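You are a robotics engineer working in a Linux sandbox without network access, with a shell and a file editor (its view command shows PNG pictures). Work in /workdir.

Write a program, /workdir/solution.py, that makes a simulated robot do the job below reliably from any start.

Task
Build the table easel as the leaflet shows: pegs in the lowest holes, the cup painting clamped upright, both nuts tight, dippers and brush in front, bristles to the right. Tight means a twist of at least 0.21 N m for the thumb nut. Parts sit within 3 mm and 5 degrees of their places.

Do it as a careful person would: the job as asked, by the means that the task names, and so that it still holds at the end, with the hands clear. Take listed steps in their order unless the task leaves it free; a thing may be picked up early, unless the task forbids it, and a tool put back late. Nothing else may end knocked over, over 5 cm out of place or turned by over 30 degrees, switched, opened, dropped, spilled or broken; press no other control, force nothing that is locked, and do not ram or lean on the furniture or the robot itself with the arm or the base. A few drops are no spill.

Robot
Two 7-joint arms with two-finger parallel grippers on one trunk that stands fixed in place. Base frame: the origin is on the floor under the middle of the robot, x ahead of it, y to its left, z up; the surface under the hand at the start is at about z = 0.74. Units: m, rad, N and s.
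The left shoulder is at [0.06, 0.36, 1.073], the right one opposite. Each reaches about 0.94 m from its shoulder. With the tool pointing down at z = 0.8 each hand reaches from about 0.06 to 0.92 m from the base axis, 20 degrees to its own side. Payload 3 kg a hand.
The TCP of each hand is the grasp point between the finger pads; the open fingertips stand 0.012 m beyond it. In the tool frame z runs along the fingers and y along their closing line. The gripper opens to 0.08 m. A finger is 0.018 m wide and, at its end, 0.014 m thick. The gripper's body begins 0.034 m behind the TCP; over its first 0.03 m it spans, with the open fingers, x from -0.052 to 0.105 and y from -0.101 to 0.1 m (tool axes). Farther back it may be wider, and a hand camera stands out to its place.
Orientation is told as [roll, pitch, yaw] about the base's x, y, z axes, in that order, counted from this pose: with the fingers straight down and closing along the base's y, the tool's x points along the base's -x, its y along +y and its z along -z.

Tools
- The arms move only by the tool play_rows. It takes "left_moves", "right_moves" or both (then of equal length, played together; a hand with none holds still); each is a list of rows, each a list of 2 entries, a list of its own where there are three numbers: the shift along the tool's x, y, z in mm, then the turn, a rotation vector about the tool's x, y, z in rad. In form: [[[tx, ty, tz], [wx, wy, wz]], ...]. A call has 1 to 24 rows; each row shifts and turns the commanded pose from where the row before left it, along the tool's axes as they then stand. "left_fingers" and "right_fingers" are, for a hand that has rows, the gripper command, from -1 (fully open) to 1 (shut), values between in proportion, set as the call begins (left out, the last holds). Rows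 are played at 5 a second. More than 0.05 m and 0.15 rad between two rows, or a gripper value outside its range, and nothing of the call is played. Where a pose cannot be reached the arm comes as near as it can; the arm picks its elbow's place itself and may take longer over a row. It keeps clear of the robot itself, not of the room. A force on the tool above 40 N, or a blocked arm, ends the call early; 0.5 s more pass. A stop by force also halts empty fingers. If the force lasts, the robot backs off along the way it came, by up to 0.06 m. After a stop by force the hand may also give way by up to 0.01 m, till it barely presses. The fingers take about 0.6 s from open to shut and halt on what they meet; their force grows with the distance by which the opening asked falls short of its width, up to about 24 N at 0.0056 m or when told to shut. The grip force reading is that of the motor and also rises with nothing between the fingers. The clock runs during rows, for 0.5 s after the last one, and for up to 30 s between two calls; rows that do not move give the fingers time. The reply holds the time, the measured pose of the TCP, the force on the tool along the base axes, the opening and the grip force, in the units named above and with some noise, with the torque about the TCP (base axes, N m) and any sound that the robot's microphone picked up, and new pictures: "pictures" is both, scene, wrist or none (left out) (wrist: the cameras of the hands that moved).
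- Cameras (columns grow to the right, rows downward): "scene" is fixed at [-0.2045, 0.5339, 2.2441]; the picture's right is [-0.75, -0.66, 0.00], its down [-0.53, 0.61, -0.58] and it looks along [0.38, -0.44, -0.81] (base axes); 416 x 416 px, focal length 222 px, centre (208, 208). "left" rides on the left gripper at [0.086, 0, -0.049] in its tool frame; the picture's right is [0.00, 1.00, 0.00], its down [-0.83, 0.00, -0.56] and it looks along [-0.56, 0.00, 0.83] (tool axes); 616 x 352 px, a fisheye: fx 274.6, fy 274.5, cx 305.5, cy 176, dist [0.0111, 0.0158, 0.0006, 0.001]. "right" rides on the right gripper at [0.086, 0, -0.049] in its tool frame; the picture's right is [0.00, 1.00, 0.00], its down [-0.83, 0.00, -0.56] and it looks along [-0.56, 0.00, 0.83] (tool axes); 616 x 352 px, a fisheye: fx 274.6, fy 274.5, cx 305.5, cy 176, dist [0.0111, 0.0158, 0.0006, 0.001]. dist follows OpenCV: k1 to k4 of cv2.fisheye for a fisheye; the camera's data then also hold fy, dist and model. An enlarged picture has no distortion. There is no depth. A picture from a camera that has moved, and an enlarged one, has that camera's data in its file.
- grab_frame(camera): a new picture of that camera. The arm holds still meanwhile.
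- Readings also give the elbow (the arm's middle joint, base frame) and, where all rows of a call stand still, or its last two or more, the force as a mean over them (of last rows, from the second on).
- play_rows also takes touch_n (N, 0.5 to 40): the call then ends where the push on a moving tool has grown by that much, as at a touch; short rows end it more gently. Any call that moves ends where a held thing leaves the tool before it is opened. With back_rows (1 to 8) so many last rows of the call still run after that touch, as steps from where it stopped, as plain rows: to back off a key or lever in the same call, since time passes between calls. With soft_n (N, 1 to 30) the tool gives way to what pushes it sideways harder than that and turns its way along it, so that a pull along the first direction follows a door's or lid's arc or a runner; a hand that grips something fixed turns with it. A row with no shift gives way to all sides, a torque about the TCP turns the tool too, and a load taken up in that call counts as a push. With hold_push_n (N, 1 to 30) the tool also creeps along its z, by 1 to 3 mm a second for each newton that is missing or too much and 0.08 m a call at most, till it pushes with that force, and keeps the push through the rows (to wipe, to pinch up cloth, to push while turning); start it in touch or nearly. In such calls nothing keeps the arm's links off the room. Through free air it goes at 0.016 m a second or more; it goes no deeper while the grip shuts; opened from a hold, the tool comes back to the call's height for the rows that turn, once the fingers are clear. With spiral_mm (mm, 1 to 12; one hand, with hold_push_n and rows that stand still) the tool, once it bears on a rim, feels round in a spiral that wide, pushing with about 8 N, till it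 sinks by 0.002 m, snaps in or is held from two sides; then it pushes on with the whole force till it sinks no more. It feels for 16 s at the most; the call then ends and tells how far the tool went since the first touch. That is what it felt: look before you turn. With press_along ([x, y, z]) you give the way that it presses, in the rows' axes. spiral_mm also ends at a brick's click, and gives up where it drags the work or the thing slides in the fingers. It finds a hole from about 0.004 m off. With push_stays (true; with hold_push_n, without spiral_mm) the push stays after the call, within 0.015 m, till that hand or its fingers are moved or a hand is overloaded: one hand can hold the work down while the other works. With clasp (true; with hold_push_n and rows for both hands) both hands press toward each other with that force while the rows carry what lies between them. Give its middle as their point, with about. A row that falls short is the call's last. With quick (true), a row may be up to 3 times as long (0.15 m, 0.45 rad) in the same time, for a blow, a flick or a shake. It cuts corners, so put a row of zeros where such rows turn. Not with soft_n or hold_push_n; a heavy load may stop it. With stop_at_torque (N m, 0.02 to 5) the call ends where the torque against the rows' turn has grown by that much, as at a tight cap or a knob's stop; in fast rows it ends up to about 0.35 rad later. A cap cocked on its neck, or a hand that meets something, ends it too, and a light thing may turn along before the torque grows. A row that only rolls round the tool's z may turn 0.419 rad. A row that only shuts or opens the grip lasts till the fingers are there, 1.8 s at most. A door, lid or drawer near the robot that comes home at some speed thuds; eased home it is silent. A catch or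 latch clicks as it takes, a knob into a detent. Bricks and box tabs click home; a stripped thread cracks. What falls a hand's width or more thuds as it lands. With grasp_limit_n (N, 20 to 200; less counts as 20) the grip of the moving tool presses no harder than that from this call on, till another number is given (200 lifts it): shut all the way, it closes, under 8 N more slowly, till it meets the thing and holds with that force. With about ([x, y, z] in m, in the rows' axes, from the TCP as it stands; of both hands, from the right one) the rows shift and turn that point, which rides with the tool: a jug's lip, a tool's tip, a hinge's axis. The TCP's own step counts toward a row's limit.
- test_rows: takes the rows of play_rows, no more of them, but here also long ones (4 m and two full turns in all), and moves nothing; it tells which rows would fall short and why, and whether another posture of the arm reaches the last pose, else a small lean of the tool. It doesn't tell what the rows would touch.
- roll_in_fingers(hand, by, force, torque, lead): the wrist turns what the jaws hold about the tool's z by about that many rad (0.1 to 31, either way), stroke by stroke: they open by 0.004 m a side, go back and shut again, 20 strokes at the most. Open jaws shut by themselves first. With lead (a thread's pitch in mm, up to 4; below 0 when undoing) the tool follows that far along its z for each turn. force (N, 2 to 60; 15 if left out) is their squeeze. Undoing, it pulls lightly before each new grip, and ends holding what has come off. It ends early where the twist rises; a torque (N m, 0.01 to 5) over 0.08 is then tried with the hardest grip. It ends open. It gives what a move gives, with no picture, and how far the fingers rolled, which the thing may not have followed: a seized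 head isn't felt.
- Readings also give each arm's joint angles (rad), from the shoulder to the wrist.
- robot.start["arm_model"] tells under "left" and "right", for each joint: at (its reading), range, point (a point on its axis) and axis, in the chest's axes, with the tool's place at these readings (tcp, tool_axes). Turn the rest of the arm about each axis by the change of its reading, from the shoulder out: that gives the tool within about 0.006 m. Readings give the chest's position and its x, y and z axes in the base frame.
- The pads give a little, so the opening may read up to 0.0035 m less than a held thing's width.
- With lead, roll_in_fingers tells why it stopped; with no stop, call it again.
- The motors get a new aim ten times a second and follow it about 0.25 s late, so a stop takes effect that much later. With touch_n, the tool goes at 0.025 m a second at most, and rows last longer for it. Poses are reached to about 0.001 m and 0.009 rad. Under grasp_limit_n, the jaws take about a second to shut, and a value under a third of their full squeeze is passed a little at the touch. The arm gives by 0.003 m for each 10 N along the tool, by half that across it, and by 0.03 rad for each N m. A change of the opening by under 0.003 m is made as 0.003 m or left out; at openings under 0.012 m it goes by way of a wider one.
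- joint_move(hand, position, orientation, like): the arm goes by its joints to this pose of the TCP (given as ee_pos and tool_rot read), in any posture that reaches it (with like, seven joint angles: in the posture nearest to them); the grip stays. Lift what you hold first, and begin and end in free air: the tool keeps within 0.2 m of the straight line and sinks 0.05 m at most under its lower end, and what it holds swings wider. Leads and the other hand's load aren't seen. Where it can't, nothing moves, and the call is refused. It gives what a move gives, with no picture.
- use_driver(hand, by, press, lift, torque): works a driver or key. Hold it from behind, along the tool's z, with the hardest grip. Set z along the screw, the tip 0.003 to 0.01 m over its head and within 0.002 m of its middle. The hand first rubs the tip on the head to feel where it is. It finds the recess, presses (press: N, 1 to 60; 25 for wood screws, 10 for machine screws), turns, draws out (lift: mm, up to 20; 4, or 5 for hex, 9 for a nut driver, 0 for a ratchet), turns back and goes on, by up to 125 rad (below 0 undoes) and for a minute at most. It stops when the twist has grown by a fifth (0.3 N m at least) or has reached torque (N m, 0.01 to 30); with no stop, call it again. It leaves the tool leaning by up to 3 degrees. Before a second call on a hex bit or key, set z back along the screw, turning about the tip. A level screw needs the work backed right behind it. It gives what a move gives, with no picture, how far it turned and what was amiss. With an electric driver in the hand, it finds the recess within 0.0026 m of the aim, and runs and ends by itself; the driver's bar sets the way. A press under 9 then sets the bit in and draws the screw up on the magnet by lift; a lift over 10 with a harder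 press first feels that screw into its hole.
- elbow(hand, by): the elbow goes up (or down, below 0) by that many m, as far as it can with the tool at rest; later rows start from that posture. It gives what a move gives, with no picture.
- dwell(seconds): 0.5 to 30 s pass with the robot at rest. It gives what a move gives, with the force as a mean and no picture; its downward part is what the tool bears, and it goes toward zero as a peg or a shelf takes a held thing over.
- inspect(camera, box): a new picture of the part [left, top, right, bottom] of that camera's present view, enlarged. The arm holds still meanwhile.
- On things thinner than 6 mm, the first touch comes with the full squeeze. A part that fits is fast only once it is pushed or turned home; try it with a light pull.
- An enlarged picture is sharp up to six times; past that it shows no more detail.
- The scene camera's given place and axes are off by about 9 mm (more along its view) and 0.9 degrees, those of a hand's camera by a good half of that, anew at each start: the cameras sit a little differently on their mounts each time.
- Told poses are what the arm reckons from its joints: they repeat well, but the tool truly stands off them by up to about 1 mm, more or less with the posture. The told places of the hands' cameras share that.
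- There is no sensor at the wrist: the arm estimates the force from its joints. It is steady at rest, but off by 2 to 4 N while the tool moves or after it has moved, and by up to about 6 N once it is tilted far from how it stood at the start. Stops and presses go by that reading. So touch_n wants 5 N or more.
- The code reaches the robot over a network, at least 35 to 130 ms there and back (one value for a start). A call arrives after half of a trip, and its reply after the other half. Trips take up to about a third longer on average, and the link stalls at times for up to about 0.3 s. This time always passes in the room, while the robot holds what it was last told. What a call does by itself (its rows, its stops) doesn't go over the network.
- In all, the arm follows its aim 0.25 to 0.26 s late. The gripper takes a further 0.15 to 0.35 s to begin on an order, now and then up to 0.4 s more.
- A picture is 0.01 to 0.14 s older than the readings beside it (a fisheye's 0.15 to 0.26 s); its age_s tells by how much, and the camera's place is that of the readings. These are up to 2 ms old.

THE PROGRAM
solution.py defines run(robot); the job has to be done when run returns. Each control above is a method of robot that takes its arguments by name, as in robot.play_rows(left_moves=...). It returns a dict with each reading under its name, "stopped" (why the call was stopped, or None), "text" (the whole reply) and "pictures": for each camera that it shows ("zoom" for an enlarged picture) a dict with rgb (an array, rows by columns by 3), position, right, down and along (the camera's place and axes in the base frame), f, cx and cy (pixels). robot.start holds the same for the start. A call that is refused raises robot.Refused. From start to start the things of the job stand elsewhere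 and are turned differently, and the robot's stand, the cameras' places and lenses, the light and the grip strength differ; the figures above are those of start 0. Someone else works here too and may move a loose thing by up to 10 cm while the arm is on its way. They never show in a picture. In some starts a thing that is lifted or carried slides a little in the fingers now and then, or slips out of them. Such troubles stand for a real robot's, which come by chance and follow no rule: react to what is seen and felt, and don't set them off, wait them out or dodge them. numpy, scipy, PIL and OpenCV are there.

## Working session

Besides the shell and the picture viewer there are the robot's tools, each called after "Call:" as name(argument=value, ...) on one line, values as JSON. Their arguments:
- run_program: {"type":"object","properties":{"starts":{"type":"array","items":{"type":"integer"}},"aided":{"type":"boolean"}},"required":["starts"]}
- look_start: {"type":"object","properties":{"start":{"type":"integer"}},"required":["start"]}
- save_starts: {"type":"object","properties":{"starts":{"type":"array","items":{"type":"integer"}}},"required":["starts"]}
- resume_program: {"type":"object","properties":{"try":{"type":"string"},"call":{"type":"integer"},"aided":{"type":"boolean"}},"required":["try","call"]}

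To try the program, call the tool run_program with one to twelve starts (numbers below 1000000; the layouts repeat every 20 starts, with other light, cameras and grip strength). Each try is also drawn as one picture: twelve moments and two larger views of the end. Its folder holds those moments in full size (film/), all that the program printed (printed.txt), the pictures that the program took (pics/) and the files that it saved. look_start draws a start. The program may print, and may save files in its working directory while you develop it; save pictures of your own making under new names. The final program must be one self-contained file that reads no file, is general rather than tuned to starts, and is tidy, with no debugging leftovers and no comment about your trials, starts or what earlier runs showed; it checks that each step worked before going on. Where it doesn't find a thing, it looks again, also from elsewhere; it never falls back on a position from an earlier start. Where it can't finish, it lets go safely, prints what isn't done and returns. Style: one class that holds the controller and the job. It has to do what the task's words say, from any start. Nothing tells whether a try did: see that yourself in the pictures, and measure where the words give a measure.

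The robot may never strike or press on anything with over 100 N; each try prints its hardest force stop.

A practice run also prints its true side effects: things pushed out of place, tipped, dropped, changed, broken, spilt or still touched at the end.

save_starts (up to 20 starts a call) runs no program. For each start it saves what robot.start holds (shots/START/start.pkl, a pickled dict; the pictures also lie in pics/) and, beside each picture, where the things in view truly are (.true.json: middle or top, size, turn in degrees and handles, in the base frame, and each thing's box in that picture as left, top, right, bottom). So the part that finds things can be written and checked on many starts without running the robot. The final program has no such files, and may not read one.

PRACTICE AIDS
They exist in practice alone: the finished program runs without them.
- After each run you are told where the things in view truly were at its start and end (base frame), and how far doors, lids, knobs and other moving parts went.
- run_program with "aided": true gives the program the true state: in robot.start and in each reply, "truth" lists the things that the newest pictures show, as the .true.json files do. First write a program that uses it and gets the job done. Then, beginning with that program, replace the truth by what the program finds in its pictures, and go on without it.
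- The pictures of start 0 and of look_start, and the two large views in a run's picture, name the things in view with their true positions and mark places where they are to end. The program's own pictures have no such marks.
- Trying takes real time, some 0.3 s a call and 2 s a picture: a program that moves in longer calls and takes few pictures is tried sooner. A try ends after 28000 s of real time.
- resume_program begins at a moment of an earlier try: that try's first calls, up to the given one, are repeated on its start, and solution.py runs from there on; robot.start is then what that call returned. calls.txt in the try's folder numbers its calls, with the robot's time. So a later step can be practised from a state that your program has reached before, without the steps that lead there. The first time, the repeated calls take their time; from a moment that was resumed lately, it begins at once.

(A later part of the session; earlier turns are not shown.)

Call:
run_program(starts=[243,245,249,252,254,255,258,259,261,264,267,271])

```text
start 243: the program ran to its end; ended at 1274 s after 537 calls; force stops 0; side effects: none; picture: runs/063_start243/film.png
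truly, at the start (base frame, m): easel foot middle [0.693, -0.003, 0.771], turned 88.0 degrees; easel upright middle [0.889, 0.367, 0.877], turned -91.0 degrees; ledge peg middle [0.808, -0.192, 0.768], turned -91.0 degrees; thick washer middle [0.806, -0.322, 0.763], turned -91.0 degrees; small steel dipper middle [0.721, -0.321, 0.767], turned -91.0 degrees; easel upright middle [0.887, 0.267, 0.877], turned -91.0 degrees; ledge peg middle [0.807, -0.252, 0.768], turned -91.0 degrees; thick washer middle [0.806, -0.382, 0.763], turned -91.0 degrees; small steel dipper middle [0.721, -0.381, 0.767], turned -91.0 degrees; dark easel ledge middle [0.599, 0.353, 0.76], turned -87.0 degrees; small cup painting middle [0.891, -0.293, 0.817], turned -91.0 degrees; easel clamp bar middle [0.745, 0.331, 0.761], turned 85.0 degrees; easel head rail middle [0.821, 0.303, 0.758], turned -91.0 degrees; black study brush middle [0.642, -0.28, 0.768], turned -91.0 degrees; thumb nut middle [0.706, -0.18, 0.76], turned 99.0 degrees; thumb nut middle [0.708, -0.258, 0.76], turned -137.0 degrees
truly, at the end (base frame, m): easel foot middle [0.682, 0.02, 0.771], turned -60.0 degrees; easel upright middle [0.662, 0.124, 0.877], turned 120.0 degrees; ledge peg middle [0.756, -0.052, 0.801], turned -59.0 degrees; thick washer middle [0.761, -0.049, 0.984], turned -91.0 degrees; small steel dipper middle [0.636, 0.04, 0.773], turned -87.0 degrees; easel upright middle [0.762, -0.049, 0.877], turned -60.0 degrees; ledge peg middle [0.654, 0.12, 0.8], turned -60.0 degrees; thick washer middle [0.661, 0.124, 0.984], turned -46.0 degrees; small steel dipper middle [0.676, -0.029, 0.773], turned -30.0 degrees; dark easel ledge middle [0.702, 0.032, 0.818], turned -60.0 degrees; small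 cup painting middle [0.697, 0.029, 0.876], turned -60.0 degrees; easel clamp bar middle [0.704, 0.033, 0.944], turned -60.0 degrees; easel head rail middle [0.711, 0.037, 0.977], turned -60.0 degrees; black study brush middle [0.625, -0.015, 0.79], turned -60.0 degrees; thumb nut middle [0.761, -0.049, 0.994], turned 110.0 degrees; thumb nut middle [0.661, 0.124, 0.994], turned -149.0 degrees
Trying again: the foot is not where it was.
The easel is built.

start 245: the program ran to its end; ended at 1280 s after 537 calls; force stops 0; side effects: none; picture: runs/063_start245/film.png
truly, at the start (base frame, m): easel foot middle [0.683, 0.085, 0.771], turned 94.0 degrees; easel upright middle [0.849, 0.479, 0.877], turned -88.0 degrees; ledge peg middle [0.798, -0.084, 0.768], turned -88.0 degrees; thick washer middle [0.802, -0.214, 0.763], turned -88.0 degrees; small steel dipper middle [0.719, -0.199, 0.767], turned 2.0 degrees; easel upright middle [0.853, 0.379, 0.877], turned -88.0 degrees; ledge peg middle [0.8, -0.144, 0.768], turned -88.0 degrees; thick washer middle [0.805, -0.273, 0.763], turned -88.0 degrees; small steel dipper middle [0.72, -0.277, 0.767], turned -88.0 degrees; dark easel ledge middle [0.621, 0.45, 0.763], turned 98.0 degrees; small cup painting middle [0.886, -0.18, 0.817], turned -88.0 degrees; easel clamp bar middle [0.713, 0.408, 0.761], turned -88.0 degrees; easel head rail middle [0.793, 0.498, 0.758], turned -77.0 degrees; black study brush middle [0.636, -0.18, 0.768], turned -88.0 degrees; thumb nut middle [0.712, -0.087, 0.76], turned -88.0 degrees; thumb nut middle [0.715, -0.147, 0.76], turned -88.0 degrees
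truly, at the end (base frame, m): easel foot middle [0.656, 0.1, 0.771], turned -59.0 degrees; easel upright middle [0.634, 0.204, 0.877], turned 121.0 degrees; ledge peg middle [0.732, 0.029, 0.801], turned -58.0 degrees; thick washer middle [0.738, 0.032, 0.984], turned -104.0 degrees; small steel dipper middle [0.61, 0.119, 0.773], turned 19.0 degrees; easel upright middle [0.738, 0.033, 0.877], turned -58.0 degrees; ledge peg middle [0.627, 0.199, 0.801], turned -58.0 degrees; thick washer middle [0.634, 0.204, 0.984], turned -74.0 degrees; small steel dipper middle [0.651, 0.05, 0.773], turned -41.0 degrees; dark easel ledge middle [0.677, 0.112, 0.818], turned -59.0 degrees; small cup painting middle [0.672, 0.11, 0.876], turned -59.0 degrees; easel clamp bar middle [0.679, 0.114, 0.944], turned -59.0 degrees; easel head rail middle [0.686, 0.118, 0.977], turned -59.0 degrees; black study brush middle [0.599, 0.064, 0.79], turned -58.0 degrees; thumb nut middle [0.738, 0.033, 0.994], turned -97.0 degrees; thumb nut middle [0.634, 0.204, 0.994], turned -3.0 degrees
The easel is built.

start 249: the program ran to its end; ended at 1238 s after 528 calls; force stops 0; side effects: none; picture: runs/063_start249/film.png
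truly, at the start (base frame, m): easel foot middle [0.699, 0.11, 0.771], turned 0.0 degrees; easel upright middle [0.868, 0.475, 0.877], turned -90.0 degrees; ledge peg middle [0.794, -0.085, 0.768], turned -90.0 degrees; thick washer middle [0.794, -0.215, 0.763], turned -90.0 degrees; small steel dipper middle [0.709, -0.215, 0.767], turned -90.0 degrees; easel upright middle [0.868, 0.375, 0.877], turned -90.0 degrees; ledge peg middle [0.794, -0.145, 0.768], turned -90.0 degrees; thick washer middle [0.794, -0.275, 0.763], turned -90.0 degrees; small steel dipper middle [0.709, -0.275, 0.767], turned -90.0 degrees; dark easel ledge middle [0.627, 0.386, 0.763], turned 80.0 degrees; small cup painting middle [0.879, -0.185, 0.817], turned -90.0 degrees; easel clamp bar middle [0.73, 0.41, 0.761], turned -90.0 degrees; easel head rail middle [0.801, 0.41, 0.758], turned -90.0 degrees; black study brush middle [0.629, -0.175, 0.768], turned -90.0 degrees; thumb nut middle [0.709, -0.085, 0.76], turned -90.0 degrees; thumb nut middle [0.728, -0.164, 0.76], turned -14.0 degrees
truly, at the end (base frame, m): easel foot middle [0.664, 0.107, 0.771], turned -60.0 degrees; easel upright middle [0.644, 0.21, 0.877], turned 120.0 degrees; ledge peg middle [0.739, 0.035, 0.801], turned -60.0 degrees; thick washer middle [0.744, 0.039, 0.984], turned -104.0 degrees; small steel dipper middle [0.659, 0.057, 0.773], turned -74.0 degrees; easel upright middle [0.745, 0.038, 0.877], turned -59.0 degrees; ledge peg middle [0.636, 0.206, 0.8], turned -60.0 degrees; thick washer middle [0.643, 0.21, 0.984], turned -76.0 degrees; small steel dipper middle [0.618, 0.126, 0.773], turned -90.0 degrees; dark easel ledge middle [0.685, 0.119, 0.818], turned -60.0 degrees; small cup painting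 middle [0.679, 0.116, 0.876], turned -60.0 degrees; easel clamp bar middle [0.687, 0.12, 0.943], turned -60.0 degrees; easel head rail middle [0.693, 0.125, 0.977], turned -60.0 degrees; black study brush middle [0.606, 0.072, 0.79], turned -60.0 degrees; thumb nut middle [0.643, 0.21, 0.994], turned -129.0 degrees; thumb nut middle [0.744, 0.038, 0.994], turned -39.0 degrees
The easel is built.

start 252: the program ran to its end; ended at 1232 s after 517 calls; force stops 0; side effects: none; picture: runs/063_start252/film.png
truly, at the start (base frame, m): easel foot middle [0.731, 0.076, 0.771], turned 144.0 degrees; easel upright middle [0.904, 0.444, 0.877], turned -93.0 degrees; ledge peg middle [0.796, -0.11, 0.768], turned -93.0 degrees; thick washer middle [0.788, -0.24, 0.763], turned -93.0 degrees; small steel dipper middle [0.703, -0.235, 0.767], turned -93.0 degrees; easel upright middle [0.898, 0.345, 0.877], turned -93.0 degrees; ledge peg middle [0.793, -0.17, 0.768], turned -93.0 degrees; thick washer middle [0.785, -0.3, 0.763], turned -93.0 degrees; small steel dipper middle [0.7, -0.295, 0.767], turned -93.0 degrees; dark easel ledge middle [0.632, 0.413, 0.763], turned 106.0 degrees; small cup painting middle [0.875, -0.215, 0.817], turned -93.0 degrees; easel clamp bar middle [0.762, 0.388, 0.761], turned -93.0 degrees; easel head rail middle [0.833, 0.383, 0.758], turned -93.0 degrees; black study brush middle [0.626, -0.19, 0.768], turned -93.0 degrees; thumb nut middle [0.731, -0.11, 0.76], turned 31.0 degrees; thumb nut middle [0.708, -0.165, 0.76], turned -93.0 degrees
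truly, at the end (base frame, m): easel foot middle [0.679, 0.088, 0.771], turned -63.0 degrees; easel upright middle [0.664, 0.192, 0.878], turned 117.0 degrees; thick washer middle [0.753, 0.014, 0.984], turned -48.0 degrees; small steel dipper middle [0.634, 0.11, 0.773], turned -50.0 degrees; easel upright middle [0.754, 0.014, 0.878], turned -63.0 degrees; thick washer middle [0.662, 0.192, 0.984], turned -93.0 degrees; small steel dipper middle [0.669, 0.039, 0.773], turned -36.0 degrees; dark easel ledge middle [0.7, 0.099, 0.818], turned -63.0 degrees; small cup painting middle [0.693, 0.096, 0.876], turned -63.0 degrees; easel clamp bar middle [0.701, 0.099, 0.943], turned -63.0 degrees; easel head rail middle [0.708, 0.102, 0.977], turned 117.0 degrees; black study brush middle [0.618, 0.057, 0.79], turned -63.0 degrees; thumb nut middle [0.663, 0.192, 0.994], turned -41.0 degrees; thumb nut middle [0.753, 0.014, 0.994], turned -89.0 degrees
The easel is built.

start 254: the program ran to its end; ended at 1219 s after 527 calls; force stops 0; side effects: none; picture: runs/063_start254/film.png
truly, at the start (base frame, m): easel foot middle [0.727, 0.057, 0.771], turned 13.0 degrees; easel upright middle [0.861, 0.471, 0.877], turned -87.0 degrees; ledge peg middle [0.815, -0.092, 0.768], turned -87.0 degrees; thick washer middle [0.821, -0.222, 0.763], turned -87.0 degrees; small steel dipper middle [0.736, -0.227, 0.767], turned -87.0 degrees; easel upright middle [0.866, 0.371, 0.877], turned -87.0 degrees; ledge peg middle [0.818, -0.152, 0.768], turned -87.0 degrees; thick washer middle [0.824, -0.282, 0.763], turned -87.0 degrees; small steel dipper middle [0.739, -0.287, 0.767], turned -87.0 degrees; dark easel ledge middle [0.617, 0.373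, 0.763], turned 80.0 degrees; small cup painting middle [0.904, -0.188, 0.817], turned -87.0 degrees; easel clamp bar middle [0.726, 0.399, 0.761], turned -87.0 degrees; easel head rail middle [0.808, 0.295, 0.758], turned -87.0 degrees; black study brush middle [0.654, -0.191, 0.768], turned -87.0 degrees; thumb nut middle [0.729, -0.097, 0.76], turned -87.0 degrees; thumb nut middle [0.722, -0.158, 0.76], turned -88.0 degrees
truly, at the end (base frame, m): easel foot middle [0.678, 0.093, 0.771], turned -57.0 degrees; easel upright middle [0.653, 0.196, 0.877], turned 123.0 degrees; ledge peg middle [0.755, 0.024, 0.801], turned -56.0 degrees; thick washer middle [0.761, 0.028, 0.984], turned -88.0 degrees; small steel dipper middle [0.631, 0.111, 0.773], turned -69.0 degrees; easel upright middle [0.761, 0.028, 0.877], turned -57.0 degrees; ledge peg middle [0.646, 0.191, 0.8], turned -57.0 degrees; thick washer middle [0.652, 0.196, 0.984], turned -72.0 degrees; small steel dipper middle [0.674, 0.042, 0.773], turned -36.0 degrees; dark easel ledge middle [0.698, 0.106, 0.818], turned -57.0 degrees; small cup painting middle [0.692, 0.102, 0.876], turned -57.0 degrees; easel clamp bar middle [0.7, 0.107, 0.943], turned -57.0 degrees; easel head rail middle [0.707, 0.112, 0.977], turned -57.0 degrees; black study brush middle [0.622, 0.056, 0.79], turned -57.0 degrees; thumb nut middle [0.761, 0.028, 0.994], turned -80.0 degrees; thumb nut middle [0.652, 0.196, 0.994], turned -36.0 degrees
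Trying again: the right dipper is not where it was.
The easel is built.

start 255: the program ran to its end; ended at 1263 s after 547 calls; force stops 0; side effects: none; picture: runs/063_start255/film.png
truly, at the start (base frame, m): easel foot middle [0.76, 0.067, 0.771], turned -37.0 degrees; easel upright middle [0.893, 0.399, 0.877], turned -93.0 degrees; ledge peg middle [0.79, -0.156, 0.768], turned -93.0 degrees; thick washer middle [0.783, -0.286, 0.763], turned -93.0 degrees; small steel dipper middle [0.698, -0.282, 0.767], turned -93.0 degrees; easel upright middle [0.888, 0.3, 0.877], turned -93.0 degrees; ledge peg middle [0.787, -0.216, 0.768], turned -93.0 degrees; thick washer middle [0.78, -0.346, 0.763], turned -93.0 degrees; small steel dipper middle [0.695, -0.341, 0.767], turned -93.0 degrees; dark easel ledge middle [0.664, 0.346, 0.763], turned -93.0 degrees; small cup painting middle [0.869, -0.26, 0.817], turned -93.0 degrees; easel clamp bar middle [0.751, 0.342, 0.761], turned -93.0 degrees; easel head rail middle [0.823, 0.338, 0.758], turned -93.0 degrees; black study brush middle [0.62, -0.238, 0.768], turned -93.0 degrees; thumb nut middle [0.705, -0.152, 0.76], turned -93.0 degrees; thumb nut middle [0.702, -0.212, 0.76], turned -93.0 degrees
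truly, at the end (base frame, m): easel foot middle [0.673, 0.044, 0.771], turned -62.0 degrees; easel upright middle [0.657, 0.149, 0.877], turned 118.0 degrees; thick washer middle [0.749, -0.029, 0.984], turned -108.0 degrees; small steel dipper middle [0.628, 0.066, 0.773], turned -35.0 degrees; easel upright middle [0.75, -0.029, 0.877], turned -62.0 degrees; thick washer middle [0.657, 0.149, 0.984], turned -47.0 degrees; small steel dipper middle [0.664, -0.006, 0.773], turned -35.0 degrees; dark easel ledge middle [0.694, 0.055, 0.818], turned -62.0 degrees; small cup painting middle [0.689, 0.051, 0.876], turned -62.0 degrees; easel clamp bar middle [0.696, 0.056, 0.944], turned -62.0 degrees; easel head rail middle [0.703, 0.059, 0.977], turned 117.0 degrees; black study brush middle [0.613, 0.013, 0.79], turned -62.0 degrees; thumb nut middle [0.749, -0.029, 0.994], turned -94.0 degrees; thumb nut middle [0.657, 0.148, 0.994], turned -78.0 degrees
The easel is built.

start 258: the program ran to its end; ended at 1258 s after 537 calls; force stops 0; side effects: none; picture: runs/063_start258/film.png
truly, at the start (base frame, m): easel foot middle [0.673, 0.016, 0.771], turned 23.0 degrees; easel upright middle [0.866, 0.398, 0.877], turned -93.0 degrees; ledge peg middle [0.765, -0.158, 0.768], turned -93.0 degrees; thick washer middle [0.758, -0.288, 0.763], turned -93.0 degrees; small steel dipper middle [0.673, -0.284, 0.767], turned -93.0 degrees; easel upright middle [0.861, 0.298, 0.877], turned -93.0 degrees; ledge peg middle [0.762, -0.218, 0.768], turned -93.0 degrees; thick washer middle [0.755, -0.348, 0.763], turned -93.0 degrees; small steel dipper middle [0.671, -0.344, 0.767], turned -93.0 degrees; dark easel ledge middle [0.596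, 0.382, 0.763], turned -114.0 degrees; small cup painting middle [0.845, -0.262, 0.817], turned -93.0 degrees; easel clamp bar middle [0.725, 0.339, 0.761], turned -93.0 degrees; easel head rail middle [0.796, 0.336, 0.758], turned -93.0 degrees; black study brush middle [0.595, -0.24, 0.768], turned -93.0 degrees; thumb nut middle [0.662, -0.155, 0.76], turned 8.0 degrees; thumb nut middle [0.677, -0.214, 0.76], turned -93.0 degrees
truly, at the end (base frame, m): easel foot middle [0.643, 0.038, 0.771], turned -65.0 degrees; easel upright middle [0.633, 0.143, 0.877], turned 114.0 degrees; ledge peg middle [0.709, -0.042, 0.801], turned -66.0 degrees; thick washer middle [0.716, -0.038, 0.984], turned -96.0 degrees; small steel dipper middle [0.599, 0.062, 0.773], turned -113.0 degrees; easel upright middle [0.716, -0.039, 0.877], turned -65.0 degrees; ledge peg middle [0.626, 0.14, 0.801], turned -65.0 degrees; thick washer middle [0.633, 0.143, 0.984], turned -50.0 degrees; small steel dipper middle [0.633, -0.011, 0.773], turned -112.0 degrees; dark easel ledge middle [0.665, 0.048, 0.818], turned -65.0 degrees; small cup painting middle [0.659, 0.046, 0.876], turned -65.0 degrees; easel clamp bar middle [0.666, 0.049, 0.944], turned -65.0 degrees; easel head rail middle [0.674, 0.053, 0.977], turned -66.0 degrees; black study brush middle [0.582, 0.009, 0.79], turned -65.0 degrees; thumb nut middle [0.716, -0.039, 0.994], turned 4.0 degrees; thumb nut middle [0.633, 0.143, 0.994], turned -135.0 degrees
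Trying again: the foot is not where it was.
Trying again: the foot has slid in the fingers.
The easel is built.

start 259: the program ran to its end; ended at 777 s after 436 calls; force stops 0; side effects: none; picture: runs/063_start259/film.png
truly, at the start (base frame, m): easel foot middle [0.741, 0.001, 0.771], turned -13.0 degrees; easel upright middle [0.903, 0.387, 0.877], turned -93.0 degrees; ledge peg middle [0.798, -0.168, 0.768], turned -93.0 degrees; thick washer middle [0.79, -0.298, 0.763], turned -93.0 degrees; small steel dipper middle [0.705, -0.293, 0.767], turned -93.0 degrees; easel upright middle [0.898, 0.287, 0.877], turned -93.0 degrees; ledge peg middle [0.794, -0.228, 0.768], turned -93.0 degrees; thick washer middle [0.787, -0.358, 0.763], turned -93.0 degrees; small steel dipper middle [0.702, -0.353, 0.767], turned -93.0 degrees; dark easel ledge middle [0.618, 0.29, 0.762], turned -70.0 degrees; small cup painting middle [0.876, -0.273, 0.817], turned -93.0 degrees; easel clamp bar middle [0.763, 0.291, 0.761], turned -90.0 degrees; easel head rail middle [0.833, 0.326, 0.758], turned -93.0 degrees; black study brush middle [0.627, -0.249, 0.768], turned -93.0 degrees; thumb nut middle [0.712, -0.164, 0.76], turned -93.0 degrees; thumb nut middle [0.709, -0.223, 0.76], turned -93.0 degrees
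truly, at the end (base frame, m): easel foot middle [0.682, 0.031, 0.771], turned -63.0 degrees; easel upright middle [0.667, 0.136, 0.878], turned 116.0 degrees; ledge peg middle [0.751, -0.046, 0.801], turned -64.0 degrees; thick washer middle [0.755, -0.042, 0.985], turned -48.0 degrees; small steel dipper middle [0.705, -0.293, 0.767], turned -93.0 degrees; easel upright middle [0.756, -0.042, 0.878], turned -64.0 degrees; ledge peg middle [0.661, 0.133, 0.801], turned -63.0 degrees; thick washer middle [0.666, 0.137, 0.985], turned -18.0 degrees; small steel dipper middle [0.702, -0.353, 0.767], turned -93.0 degrees; dark easel ledge middle [0.703, 0.042, 0.818], turned -63.0 degrees; small cup painting middle [0.693, 0.037, 0.876], turned -64.0 degrees; easel clamp bar middle [0.703, 0.044, 0.943], turned -64.0 degrees; easel head rail middle [0.71, 0.047, 0.977], turned 116.0 degrees; black study brush middle [0.628, -0.249, 0.768], turned -93.0 degrees; thumb nut middle [0.773, -0.087, 0.76], turned -92.0 degrees; thumb nut middle [0.709, -0.223, 0.76], turned -93.0 degrees
Trying again: the right nut is not where it was.
Trying again: no free way for the right hand.
Trying again: no free way for the right hand.
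Trying again: no free way for the right hand.
Trying again: no free way for the right hand.
Trying again: no free way for the right hand.
Trying again: no free way for the right hand.
Giving up: no free way for the right hand. Not done: the setting on of the right nut, the setting on of the left nut, the right nut, the left nut, the tightening of the right nut, the tightening of the left nut, the right dipper, the left dipper, the brush, the check of the painting.

start 261: the program ran to its end; ended at 1306 s after 540 calls; force stops 0; side effects: none; picture: runs/063_start261/film.png
truly, at the start (base frame, m): easel foot middle [0.748, -0.046, 0.771], turned 25.0 degrees; easel upright middle [0.91, 0.336, 0.877], turned -95.0 degrees; ledge peg middle [0.788, -0.215, 0.768], turned -95.0 degrees; thick washer middle [0.776, -0.345, 0.763], turned -95.0 degrees; small steel dipper middle [0.692, -0.337, 0.767], turned -95.0 degrees; easel upright middle [0.901, 0.237, 0.877], turned -95.0 degrees; ledge peg middle [0.783, -0.275, 0.768], turned -95.0 degrees; thick washer middle [0.771, -0.404, 0.763], turned -95.0 degrees; small steel dipper middle [0.686, -0.397, 0.767], turned -95.0 degrees; dark easel ledge middle [0.639, 0.301, 0.763], turned 94.0 degrees; small cup painting middle [0.863, -0.322, 0.817], turned -95.0 degrees; easel clamp bar middle [0.754, 0.33, 0.761], turned 75.0 degrees; easel head rail middle [0.837, 0.277, 0.758], turned -95.0 degrees; black study brush middle [0.615, -0.291, 0.768], turned -95.0 degrees; thumb nut middle [0.703, -0.208, 0.76], turned -95.0 degrees; thumb nut middle [0.697, -0.268, 0.76], turned -95.0 degrees
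truly, at the end (base frame, m): easel foot middle [0.681, 0.025, 0.771], turned -95.0 degrees; easel upright middle [0.724, 0.121, 0.877], turned -95.0 degrees; ledge peg middle [0.699, -0.077, 0.801], turned -96.0 degrees; thick washer middle [0.704, -0.078, 0.984], turned -65.0 degrees; small steel dipper middle [0.655, 0.067, 0.773], turned -71.0 degrees; easel upright middle [0.706, -0.078, 0.877], turned -95.0 degrees; ledge peg middle [0.717, 0.122, 0.8], turned -94.0 degrees; thick washer middle [0.724, 0.121, 0.984], turned -49.0 degrees; small steel dipper middle [0.647, -0.012, 0.773], turned -131.0 degrees; dark easel ledge middle [0.705, 0.023, 0.818], turned -95.0 degrees; small cup painting middle [0.698, 0.024, 0.876], turned -95.0 degrees; easel clamp bar middle [0.706, 0.022, 0.943], turned -95.0 degrees; easel head rail middle [0.715, 0.022, 0.977], turned -95.0 degrees; black study brush middle [0.614, 0.028, 0.79], turned -95.0 degrees; thumb nut middle [0.723, 0.121, 0.994], turned -117.0 degrees; thumb nut middle [0.705, -0.078, 0.994], turned -70.0 degrees
Trying again: the right nut is not where it was.
The easel is built.

start 264: the program ran to its end; ended at 1390 s after 594 calls; force stops 0; side effects: none; picture: runs/063_start264/film.png
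truly, at the start (base frame, m): easel foot middle [0.674, 0.066, 0.771], turned -121.0 degrees; easel upright middle [0.88, 0.402, 0.877], turned -92.0 degrees; ledge peg middle [0.787, -0.156, 0.768], turned -92.0 degrees; thick washer middle [0.782, -0.286, 0.763], turned -92.0 degrees; small steel dipper middle [0.697, -0.283, 0.767], turned -92.0 degrees; easel upright middle [0.877, 0.302, 0.877], turned -92.0 degrees; ledge peg middle [0.785, -0.216, 0.768], turned -92.0 degrees; thick washer middle [0.78, -0.346, 0.763], turned -92.0 degrees; small steel dipper middle [0.695, -0.343, 0.767], turned -92.0 degrees; dark easel ledge middle [0.592, 0.395, 0.759], turned 88.0 degrees; small cup painting middle [0.868, -0.258, 0.817], turned -92.0 degrees; easel clamp bar middle [0.745, 0.381, 0.761], turned 90.0 degrees; easel head rail middle [0.811, 0.339, 0.758], turned -92.0 degrees; black study brush middle [0.619, -0.24, 0.768], turned -92.0 degrees; thumb nut middle [0.702, -0.153, 0.76], turned -92.0 degrees; thumb nut middle [0.7, -0.213, 0.76], turned -92.0 degrees
truly, at the end (base frame, m): easel foot middle [0.664, 0.039, 0.771], turned -61.0 degrees; easel upright middle [0.646, 0.143, 0.878], turned 119.0 degrees; ledge peg middle [0.736, -0.036, 0.801], turned -61.0 degrees; thick washer middle [0.741, -0.033, 0.984], turned -137.0 degrees; small steel dipper middle [0.619, 0.06, 0.773], turned -33.0 degrees; easel upright middle [0.742, -0.033, 0.878], turned -62.0 degrees; ledge peg middle [0.638, 0.138, 0.8], turned -60.0 degrees; thick washer middle [0.645, 0.143, 0.984], turned -42.0 degrees; small steel dipper middle [0.657, -0.011, 0.773], turned -33.0 degrees; dark easel ledge middle [0.685, 0.05, 0.818], turned -61.0 degrees; small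 cup painting middle [0.679, 0.046, 0.876], turned -61.0 degrees; easel clamp bar middle [0.686, 0.05, 0.943], turned -61.0 degrees; easel head rail middle [0.693, 0.054, 0.977], turned -61.0 degrees; black study brush middle [0.605, 0.006, 0.79], turned -61.0 degrees; thumb nut middle [0.741, -0.033, 0.994], turned -52.0 degrees; thumb nut middle [0.645, 0.142, 0.994], turned -77.0 degrees
Trying again: the rail is not where it was.
Trying again: the right nut slipped out of the fingers.
Trying again: the right dipper stopped 8 mm short.
The easel is built.

start 267: the program ran to its end; ended at 1176 s after 514 calls; force stops 0; side effects: none; picture: runs/063_start267/film.png
truly, at the start (base frame, m): easel foot middle [0.764, -0.029, 0.771], turned -88.0 degrees; easel upright middle [0.885, 0.37, 0.877], turned -90.0 degrees; ledge peg middle [0.811, -0.19, 0.768], turned -90.0 degrees; thick washer middle [0.81, -0.32, 0.763], turned -90.0 degrees; small steel dipper middle [0.725, -0.32, 0.767], turned -90.0 degrees; easel upright middle [0.885, 0.27, 0.877], turned -90.0 degrees; ledge peg middle [0.81, -0.25, 0.768], turned -90.0 degrees; thick washer middle [0.81, -0.38, 0.763], turned -90.0 degrees; small steel dipper middle [0.725, -0.38, 0.767], turned -90.0 degrees; dark easel ledge middle [0.615, 0.395, 0.763], turned 57.0 degrees; small cup painting middle [0.895, -0.29, 0.817], turned -90.0 degrees; easel clamp bar middle [0.747, 0.305, 0.761], turned -90.0 degrees; easel head rail middle [0.823, 0.453, 0.757], turned -79.0 degrees; black study brush middle [0.645, -0.28, 0.768], turned -90.0 degrees; thumb nut middle [0.725, -0.19, 0.76], turned -90.0 degrees; thumb nut middle [0.705, -0.267, 0.76], turned 149.0 degrees
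truly, at the end (base frame, m): easel foot middle [0.683, 0.02, 0.771], turned -75.0 degrees; easel upright middle [0.689, 0.125, 0.877], turned -75.0 degrees; ledge peg middle [0.736, -0.069, 0.801], turned -75.0 degrees; thick washer middle [0.741, -0.068, 0.984], turned 16.0 degrees; small steel dipper middle [0.643, 0.051, 0.773], turned -75.0 degrees; easel upright middle [0.742, -0.067, 0.877], turned -75.0 degrees; ledge peg middle [0.681, 0.123, 0.8], turned -75.0 degrees; thick washer middle [0.688, 0.125, 0.984], turned -30.0 degrees; small steel dipper middle [0.665, -0.027, 0.773], turned -72.0 degrees; dark easel ledge middle [0.705, 0.026, 0.818], turned -75.0 degrees; small cup painting middle [0.698, 0.025, 0.876], turned -75.0 degrees; easel clamp bar middle [0.707, 0.027, 0.943], turned -75.0 degrees; easel head rail middle [0.715, 0.029, 0.977], turned -74.0 degrees; black study brush middle [0.619, 0.001, 0.79], turned -75.0 degrees; thumb nut middle [0.741, -0.067, 0.994], turned -111.0 degrees; thumb nut middle [0.688, 0.125, 0.994], turned -158.0 degrees
The easel is built.

start 271: the program ran to its end; ended at 1366 s after 589 calls; force stops 0; side effects: none; picture: runs/063_start271/film.png
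truly, at the start (base frame, m): easel foot middle [0.793, -0.036, 0.771], turned -1.0 degrees; easel upright middle [0.88, 0.397, 0.877], turned -90.0 degrees; ledge peg middle [0.808, -0.164, 0.768], turned -90.0 degrees; thick washer middle [0.808, -0.294, 0.763], turned -90.0 degrees; small steel dipper middle [0.723, -0.294, 0.767], turned -90.0 degrees; easel upright middle [0.88, 0.297, 0.877], turned -90.0 degrees; ledge peg middle [0.808, -0.224, 0.768], turned -90.0 degrees; thick washer middle [0.808, -0.354, 0.763], turned -90.0 degrees; small steel dipper middle [0.723, -0.354, 0.767], turned -90.0 degrees; dark easel ledge middle [0.647, 0.254, 0.763], turned 9.0 degrees; small cup painting middle [0.893, -0.263, 0.817], turned -90.0 degrees; easel clamp bar middle [0.74, 0.454, 0.761], turned -89.0 degrees; easel head rail middle [0.813, 0.331, 0.758], turned -90.0 degrees; black study brush middle [0.643, -0.254, 0.768], turned -90.0 degrees; thumb nut middle [0.706, -0.156, 0.76], turned 26.0 degrees; thumb nut middle [0.718, -0.241, 0.76], turned -99.0 degrees
truly, at the end (base frame, m): easel foot middle [0.679, 0.027, 0.771], turned -60.0 degrees; easel upright middle [0.658, 0.13, 0.877], turned 120.0 degrees; ledge peg middle [0.754, -0.046, 0.801], turned -59.0 degrees; thick washer middle [0.759, -0.042, 0.984], turned -154.0 degrees; small steel dipper middle [0.632, 0.045, 0.773], turned -40.0 degrees; easel upright middle [0.76, -0.042, 0.877], turned -59.0 degrees; ledge peg middle [0.651, 0.126, 0.8], turned -59.0 degrees; thick washer middle [0.658, 0.131, 0.984], turned -20.0 degrees; small steel dipper middle [0.673, -0.022, 0.773], turned -59.0 degrees; dark easel ledge middle [0.699, 0.039, 0.818], turned -60.0 degrees; small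 cup painting middle [0.694, 0.036, 0.876], turned -60.0 degrees; easel clamp bar middle [0.701, 0.04, 0.944], turned -60.0 degrees; easel head rail middle [0.709, 0.045, 0.977], turned -60.0 degrees; black study brush middle [0.622, -0.008, 0.79], turned -60.0 degrees; thumb nut middle [0.759, -0.042, 0.994], turned 30.0 degrees; thumb nut middle [0.658, 0.13, 0.994], turned -43.0 degrees
Trying again: the left nut slipped out of the fingers.
The easel is built.
```

```bash
cd /workdir; cmp solution.py dev/sol_063.py && echo same; d=runs/063_start259; tail -n +395 $d/calls.txt | cut -c1-160; ls $d/pics | tail -12; ls $d/film
```

```text
same
395 704.2 s play_rows
396 707.3 s play_rows
397 708.4 s play_rows
398 710.2 s play_rows
399 713.9 s joint_move
400 716.0 s joint_move
401 717.3 s play_rows
402 717.4 s inspect
403 719.6 s joint_move
404 719.7 s inspect
405 721.2 s play_rows
406 724.7 s joint_move
407 724.7 s inspect
408 727.6 s joint_move
409 727.7 s inspect
410 730.6 s joint_move
411 732.6 s play_rows
412 732.6 s inspect
413 733.9 s play_rows
414 736.2 s play_rows
415 737.4 s play_rows
416 739.8 s play_rows
417 741.7 s joint_move
418 743.4 s play_rows
419 744.4 s play_rows
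420 745.8 s play_rows
421 748.3 s play_rows
422 751.2 s play_rows
423 752.4 s play_rows
424 754.3 s play_rows
425 758.0 s joint_move
426 761.6 s joint_move
427 762.9 s play_rows
428 763.0 s inspect
429 764.7 s play_rows
430 768.5 s joint_move
431 768.5 s inspect
432 770.3 s play_rows
433 772.2 s joint_move
434 772.3 s inspect
435 773.7 s joint_move
436 776.5 s joint_move
455_zoom.json
455_zoom.png
457_zoom.json
457_zoom.png
460_zoom.json
460_zoom.png
477_zoom.json
477_zoom.png
480_zoom.json
480_zoom.png
483_zoom.json
483_zoom.png
00_0s.png
01_24s.png
02_60s.png
03_106s.png
04_151s.png
05_190s.png
06_264s.png
07_330s.png
08_455s.png
09_565s.png
10_736s.png
11_777s.png
```

View /workdir/runs/063_start259/film.png

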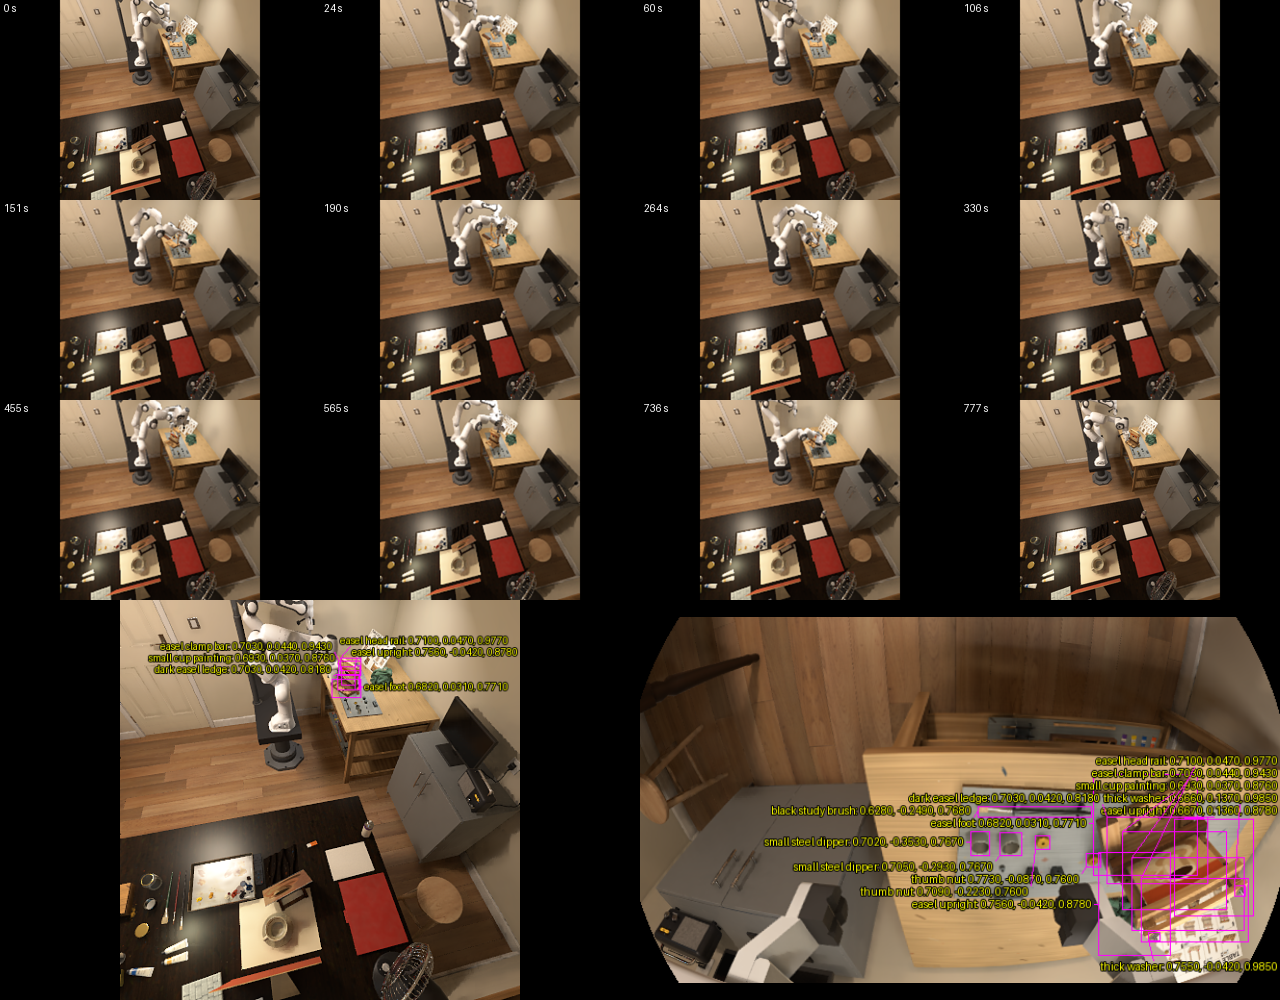

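```bash
cd /workdir; cat dev/fake.py; cat src/35_arm.py; sed -n 1,400p runs/063_start259/calls.txt | tail -25 | tr '\n' ';'
```

```text
import time,subprocess,pickle,json,glob
subprocess.run('cp /workdir/solution.py /tmp/sol_keep.py; /workdir/dev/build.sh; cp /workdir/solution.py /tmp/sol_clean.py; cp /tmp/sol_keep.py /workdir/solution.py',shell=True)
exec(compile(open('/tmp/sol_clean.py').read(),'/tmp/sol_clean.py','exec'))
np.set_printoptions(precision=2,suppress=True,linewidth=220)
def show(T): return f"{T[:3,3]} {Rotation.from_matrix(T[:3,:3]).as_euler('xyz',degrees=True)}"
def truth(s):
    out={}
    for h in('scene','left','right'):
        for t in json.load(open(f'/workdir/shots/{s}/pics/000_{h}.true.json'))['things']: out[(t['name'],tuple(t['centre']))]=t
    return list(out.values())
def fake(s):
    b=EaselBuilder(Record(start=pickle.load(open(f'/workdir/shots/{s}/start.pkl','rb'))));tr=truth(s)
    g=lambda n:[t for t in tr if t['name']==n]
    P=lambda t:shift(t['centre'][0]*1000,t['centre'][1]*1000,752)@spin(Z,t['yaw']+90)
    p=g('small cup painting')[0];u=g('easel upright')[0];b.tray=P(p)
    for n,part in b.parts.items():
        if part.holder is not None: b.set_place(n,b.tray@part.holder,None)
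    for n,k in(('foot','easel foot'),('ledge','dark easel ledge'),('clamp','easel clamp bar'),('rail','easel head rail')): b.set_place(n,P(g(k)[0]),None)
    for n,k in(('nut','thumb nut'),('dipper','small steel dipper')):
        for side,t in zip(('right','left'),sorted(g(k),key=lambda t:-t['centre'][1])): b.set_place(f'{side} {n}',P(t),None)
    return b
def dry(b,easel,verbose=False):
    out={};b.parts['foot'].seat=easel
    with b.supposing():
        for n,p in b.parts.items():
            out[n]=pl=b.plan(n,p);b.set_place(n,b.seat(p),None)
    return out
NAMES=['body1','body2','blackbox','stalk','link7','bump','camera','wrist1','wrist2','forearm','disc']+['fing']*6
def why(b,hand,name,tools,opening):
    arm=b.arms[hand];best=[]
    mv=np.hstack([arm_solids(arm,tools),solids(tools,finger_blocks(opening))])
    obs={n:solids(b.place(n),p.kind.model.blocks)[0] for n,p in b.parts.items() if n!=name and p.pose is not None}
    obs['tray']=solids(b.tray,TRAY.blocks)[0];obs['room']=solids(b.tray,ROOM_BLOCKS)[0]
    for k in range(mv.shape[1]):
        for n,o in obs.items():
            c=clearance(mv[:,k:k+1],o).min()
            if c<(3 if k>10 else 10): best.append((round(c,1),NAMES[k],n))
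    return f"strain {strain(arm,tools).max():.2f} "+str([(float(a),x,y) for a,x,y in sorted(best)[:4]])
def upto(b,easel,name):
    for n,p in b.parts.items():
        if n==name: break
        b.set_place(n,easel if n=='foot' else b.seat(p),None);p.stage='done'
def state(run,call):
    b=EaselBuilder.__new__(EaselBuilder);d,_,_=pickle.load(open(glob.glob(f'/workdir/runs/{run}*/state_{call:04d}.pkl')[0],'rb'));vars(b).update(d)
    site=b.parts['foot'].seat
    for item in LEAFLET: vars(b.parts[item.name]).update(vars(item))
    b.parts['foot'].seat=site
    return b
def lv(run,i):
    d=pickle.load(open(glob.glob(f'/workdir/runs/{run}*/v{i:03d}.pkl')[0],'rb'));v=Record(**d)
    v.image=d['image'].astype(np.float32)/255;return v
def states(run): return sorted(int(f[-8:-4]) for f in glob.glob(f'/workdir/runs/{run}*/state_*.pkl'))
def explain(b,n,most=4):
    part=b.parts[n];print(n,show(b.place(n)),'x',b.place(n)[:3,0],'z',b.place(n)[:3,2],'tray',(inverse(b.tray)@b.place(n))[:3,3])
    for hand in HANDS:
        fixed=b.surroundings(hand,[n]);arm=b.arms[hand];rows=[]
        for g in part.kind.grips:
            tools=b.place(n)@part.kind.alike@g.pose
            s=strain(arm,tools);r=np.minimum(clearance(arm_solids(arm,tools),fixed,14),5*clearance(solids(tools,finger_blocks(g.opening)),fixed,3))
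            bad=np.maximum(s-1,0)*30+np.maximum(2-r,0);i=np.argmin(bad)
            rows.append((bad[i],g,tools[i]))
        rows.sort(key=lambda r:r[0])
        for bad,g,t in rows[:most]:
            c=b.taking(hand,n,g,fixed)[0];m=b.giving(hand,n,g,part,fixed)[0]
            print(f'  {hand} w{g.width} o{g.opening} d{g.depth} dir',t[:3,2],f'take {c:.0f} give {m:.0f}',why(b,hand,n,t[None],g.opening))


# ---------------------------------------------------------------- the arm and its room

HANDS = ('left', 'right')
OTHER = {'left': 'right', 'right': 'left'}
DOWN = spin(Y, 180)
OPEN = 80.0
HAND_BLOCKS = np.array([box(-21, 21, -102, 102, -60, -34), box(-30, 30, -102, 102, -106, -60),
                        box(-52, -20, -17, 17, -82, -46), box(20, 85, -6, 6, -100, -66),
                        box(-45, 45, -35, 35, -170, -105), box(-30, 30, -95, 95, -150, -106)])
CAMERA_MOUNT, CAMERA_BLOCKS = shift(90, 0, -65.5) @ spin(Y, -34), np.array([box(-13, 13, -13, 13, -13, 13)])
WRIST_BLOCKS = np.array([box(-48, 48, -48, 48, -90, 54), box(46, 140, -56, 56, -54, 54)])
FOREARM_BLOCKS = np.array([box(-70, 70, -70, 70, 100, 440), box(-66, 66, 25, 142, -66, 210)])


def finger_blocks(opening):
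    return np.array([box(-half, half, side * opening / 2, side * (opening / 2 + thick), z0, z1) for side in (1, -1)
                     for half, thick, z0, z1 in ((9, 14, -8, 12), (10.5, 22, -20, -8), (10.5, 27, -34, -20))])


def frames(origins, x_axes, z_axes):
    poses = np.tile(np.eye(4), (len(origins), 1, 1))
    poses[:, :3] = np.stack([x_axes, np.cross(z_axes, x_axes), z_axes, origins], 2)
    return poses


def posture(arm, positions, directions):
    """How the arm stands, elbow up, with the tool at these positions and pointing in these directions."""
    flange = positions - 207 * directions
    side = unit(np.cross(Z, flange - arm.shoulder))
    back = unit(np.cross(side, directions))
    wrist = flange + 88 * back
    span = np.linalg.norm(wrist - arm.shoulder, axis=1, keepdims=True)
    out = (wrist - arm.shoulder) / span
    ahead = (span ** 2 + 327 ** 2 - 393 ** 2) / (2 * span)
    elbow = arm.shoulder + ahead * out + np.sqrt(np.maximum(327 ** 2 - ahead ** 2, 0)) * np.cross(out, side)
    forearm = unit(wrist - elbow)
    bend = np.degrees(np.arctan2(-(forearm * back).sum(1), (forearm * directions).sum(1))) - 12
    return Record(side=side, back=back, span=span[:, 0], bend=bend, lean=np.abs((directions * side).sum(1)),
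                  wrist=frames(flange, back, directions), forearm=frames(wrist, unit(np.cross(side, forearm)), -forearm))


def twist(arm, tools):
    """The last joint's angle in degrees, counted from the middle of its range."""
    back = posture(arm, tools[:, :3, 3], tools[:, :3, 2]).back
    turn = np.arctan2((back * tools[:, :3, 1]).sum(1), (back * tools[:, :3, 0]).sum(1))
    return wrapped(np.degrees(turn) - arm.middle)


def strain(arm, tools):
    """How awkward tool poses are for the arm: 0 at ease, 1 at the limit."""
    stance = posture(arm, tools[:, :3, 3], tools[:, :3, 2])
    return np.max([(stance.span - 660) / 48, (330 - stance.span) / 60, (10 - stance.bend) / 30,
                   (stance.bend - 120) / 30, (stance.lean - 0.3) / 0.45, (np.abs(twist(arm, tools)) - 125) / 30,
                   (0.6 + tools[:, 2, 2]) / 0.4, np.zeros(len(tools))], 0)


def forward(arm, joints):
    """For rows of joint angles: the tool poses, and how each joint moves them (by 300 mm and rad)."""
    poses, lines = np.tile(np.eye(4), (len(joints), 1, 1)), []
    for point, axis, change in zip(arm.points, arm.axes, (joints - arm.joints).T):
        lines.append((poses[:, :3, :3] @ point + poses[:, :3, 3], poses[:, :3, :3] @ axis))
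        turn = np.tile(np.eye(4), (len(joints), 1, 1))
        turn[:, :3, :3] = Rotation.from_rotvec(np.outer(change, axis)).as_matrix()
        poses = poses @ frame(point) @ turn @ frame(-point)
    poses = poses @ arm.first
    return poses, np.stack([np.hstack([np.cross(axis, poses[:, :3, 3] - point) / 300, axis]) for point, axis in lines], 2)


def joints_for(arm, tools, start=None):
    """The joint angles that put the tool at each of the poses: elbow up, or as a straight move from start leaves them."""
    out = tools[:, :3, 3] - 207 * tools[:, :3, 2] - arm.shoulder
    joints = np.tile([0, 0.3, 0, 1.9, 0, 1.0, 0], (len(tools), 1))
    joints[:, 0] = np.arctan2(out[:, 1], out[:, 0]) * np.sign(arm.axes[0, 2])
    joints[:, 6] = np.radians(twist(arm, tools) + arm.middle) * arm.sense
    if start is not None:
        joints[:] = start
    for _ in range(25):
        poses, gains = forward(arm, joints)
        turn = Rotation.from_matrix(tools[:, :3, :3] @ poses[:, :3, :3].swapaxes(1, 2)).as_rotvec()
        upright = -joints * (0, 0, 0.5, 0, 0.15, 0, 0) * (start is None)
        error = np.hstack([(tools - poses)[:, :3, 3] / 300, turn]) - (gains @ upright[..., None])[..., 0]
        change = upright + (np.linalg.pinv(gains) @ error[..., None])[..., 0]
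        joints += change / np.maximum(1, np.abs(change).max(1, keepdims=True) / 0.3)
    return joints


def glide(start, end, step):
    """Poses from start to end, which differ in position only."""
    return np.linspace(start, end, int(np.linalg.norm(end - start) / step) + 2)


def rows_through(start, legs):
    """Rows for play_rows that lead from start through legs of (pose, longest step)."""
    rows = []
    for end, step in legs:
        turn = as_six(inverse(start) @ end)[3:]
        count = int(max(np.linalg.norm((end - start)[:3, 3]) / step, np.linalg.norm(turn) / 0.145)) + 1
        stride = start[:3, :3].T @ (end - start)[:3, 3] / count
        rows += [[Rotation.from_rotvec(-turn * k / count).apply(stride).tolist(), (turn / count).tolist()]
                 for k in range(count)]
        start = end
    return rows


def solids(poses, blocks, margin=0.0):
    """Blocks placed at poses: for each its centre, its three axes and its half sizes."""
    poses = np.reshape(poses, (-1, 1, 4, 4))
    placed = np.empty((len(poses), len(blocks), 5, 3))
    placed[:, :, 1:4] = poses[..., :3, :3].swapaxes(-1, -2)
    placed[:, :, 0] = np.einsum('pbij,bi->pbj', placed[:, :, 1:4], blocks.mean(1)) + poses[..., :3, 3]
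    placed[:, :, 4] = (blocks[:, 1] - blocks[:, 0]) / 2 + margin
    return placed


def arm_solids(arm, tools, margin=0.0):
    stance, inward = posture(arm, tools[:, :3, 3], tools[:, :3, 2]), np.diag([1, -np.sign(arm.middle), 1, 1])
    return np.hstack([solids(tools, HAND_BLOCKS, margin), solids(tools @ CAMERA_MOUNT, CAMERA_BLOCKS, margin),
                      solids(stance.wrist, WRIST_BLOCKS, margin), solids(stance.forearm @ inward, FOREARM_BLOCKS, margin)])


def clearance(moving, fixed, plenty=40.0):
    """For each set of moving solids, the least gap to the fixed ones (negative where they overlap)."""
    def half_extent(items, axes):
        return np.einsum('nai,ni->na', np.abs(axes @ items[:, 1:4].swapaxes(1, 2)), items[:, 4])

    flat = moving.reshape(-1, 5, 3)
    apart = np.abs(flat[:, None, 0] - fixed[:, 0]) - half_extent(flat, np.eye(3))[:, None] - half_extent(fixed, np.eye(3))
    i, j = np.nonzero(apart.max(2) < plenty)
    a, b = flat[i], fixed[j]
    axes = np.hstack([a[:, 1:4], b[:, 1:4], unit(np.cross(a[:, 1:4, None], b[:, None, 1:4]) + 1e-6).reshape(-1, 9, 3)])
    gaps = np.abs(np.einsum('nai,ni->na', axes, b[:, 0] - a[:, 0])) - half_extent(a, axes) - half_extent(b, axes)
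    least = np.full(len(flat), float(plenty))
    np.minimum.at(least, i, gaps.max(1))
    return least.reshape(moving.shape[:2]).min(1)
376 671.0 s joint_move;377 671.0 s inspect;378 673.5 s joint_move;379 673.6 s inspect;380 677.3 s joint_move;381 677.4 s inspect;382 678.9 s play_rows;383 682.4 s joint_move;384 684.2 s play_rows;385 684.2 s inspect;386 685.5 s play_rows;387 687.8 s play_rows;388 689.0 s play_rows;389 691.4 s play_rows;390 694.2 s joint_move;391 697.6 s joint_move;392 699.4 s play_rows;393 700.3 s play_rows;394 701.7 s play_rows;395 704.2 s play_rows;396 707.3 s play_rows;397 708.4 s play_rows;398 710.2 s play_rows;399 713.9 s joint_move;400 716.0 s joint_move;
```

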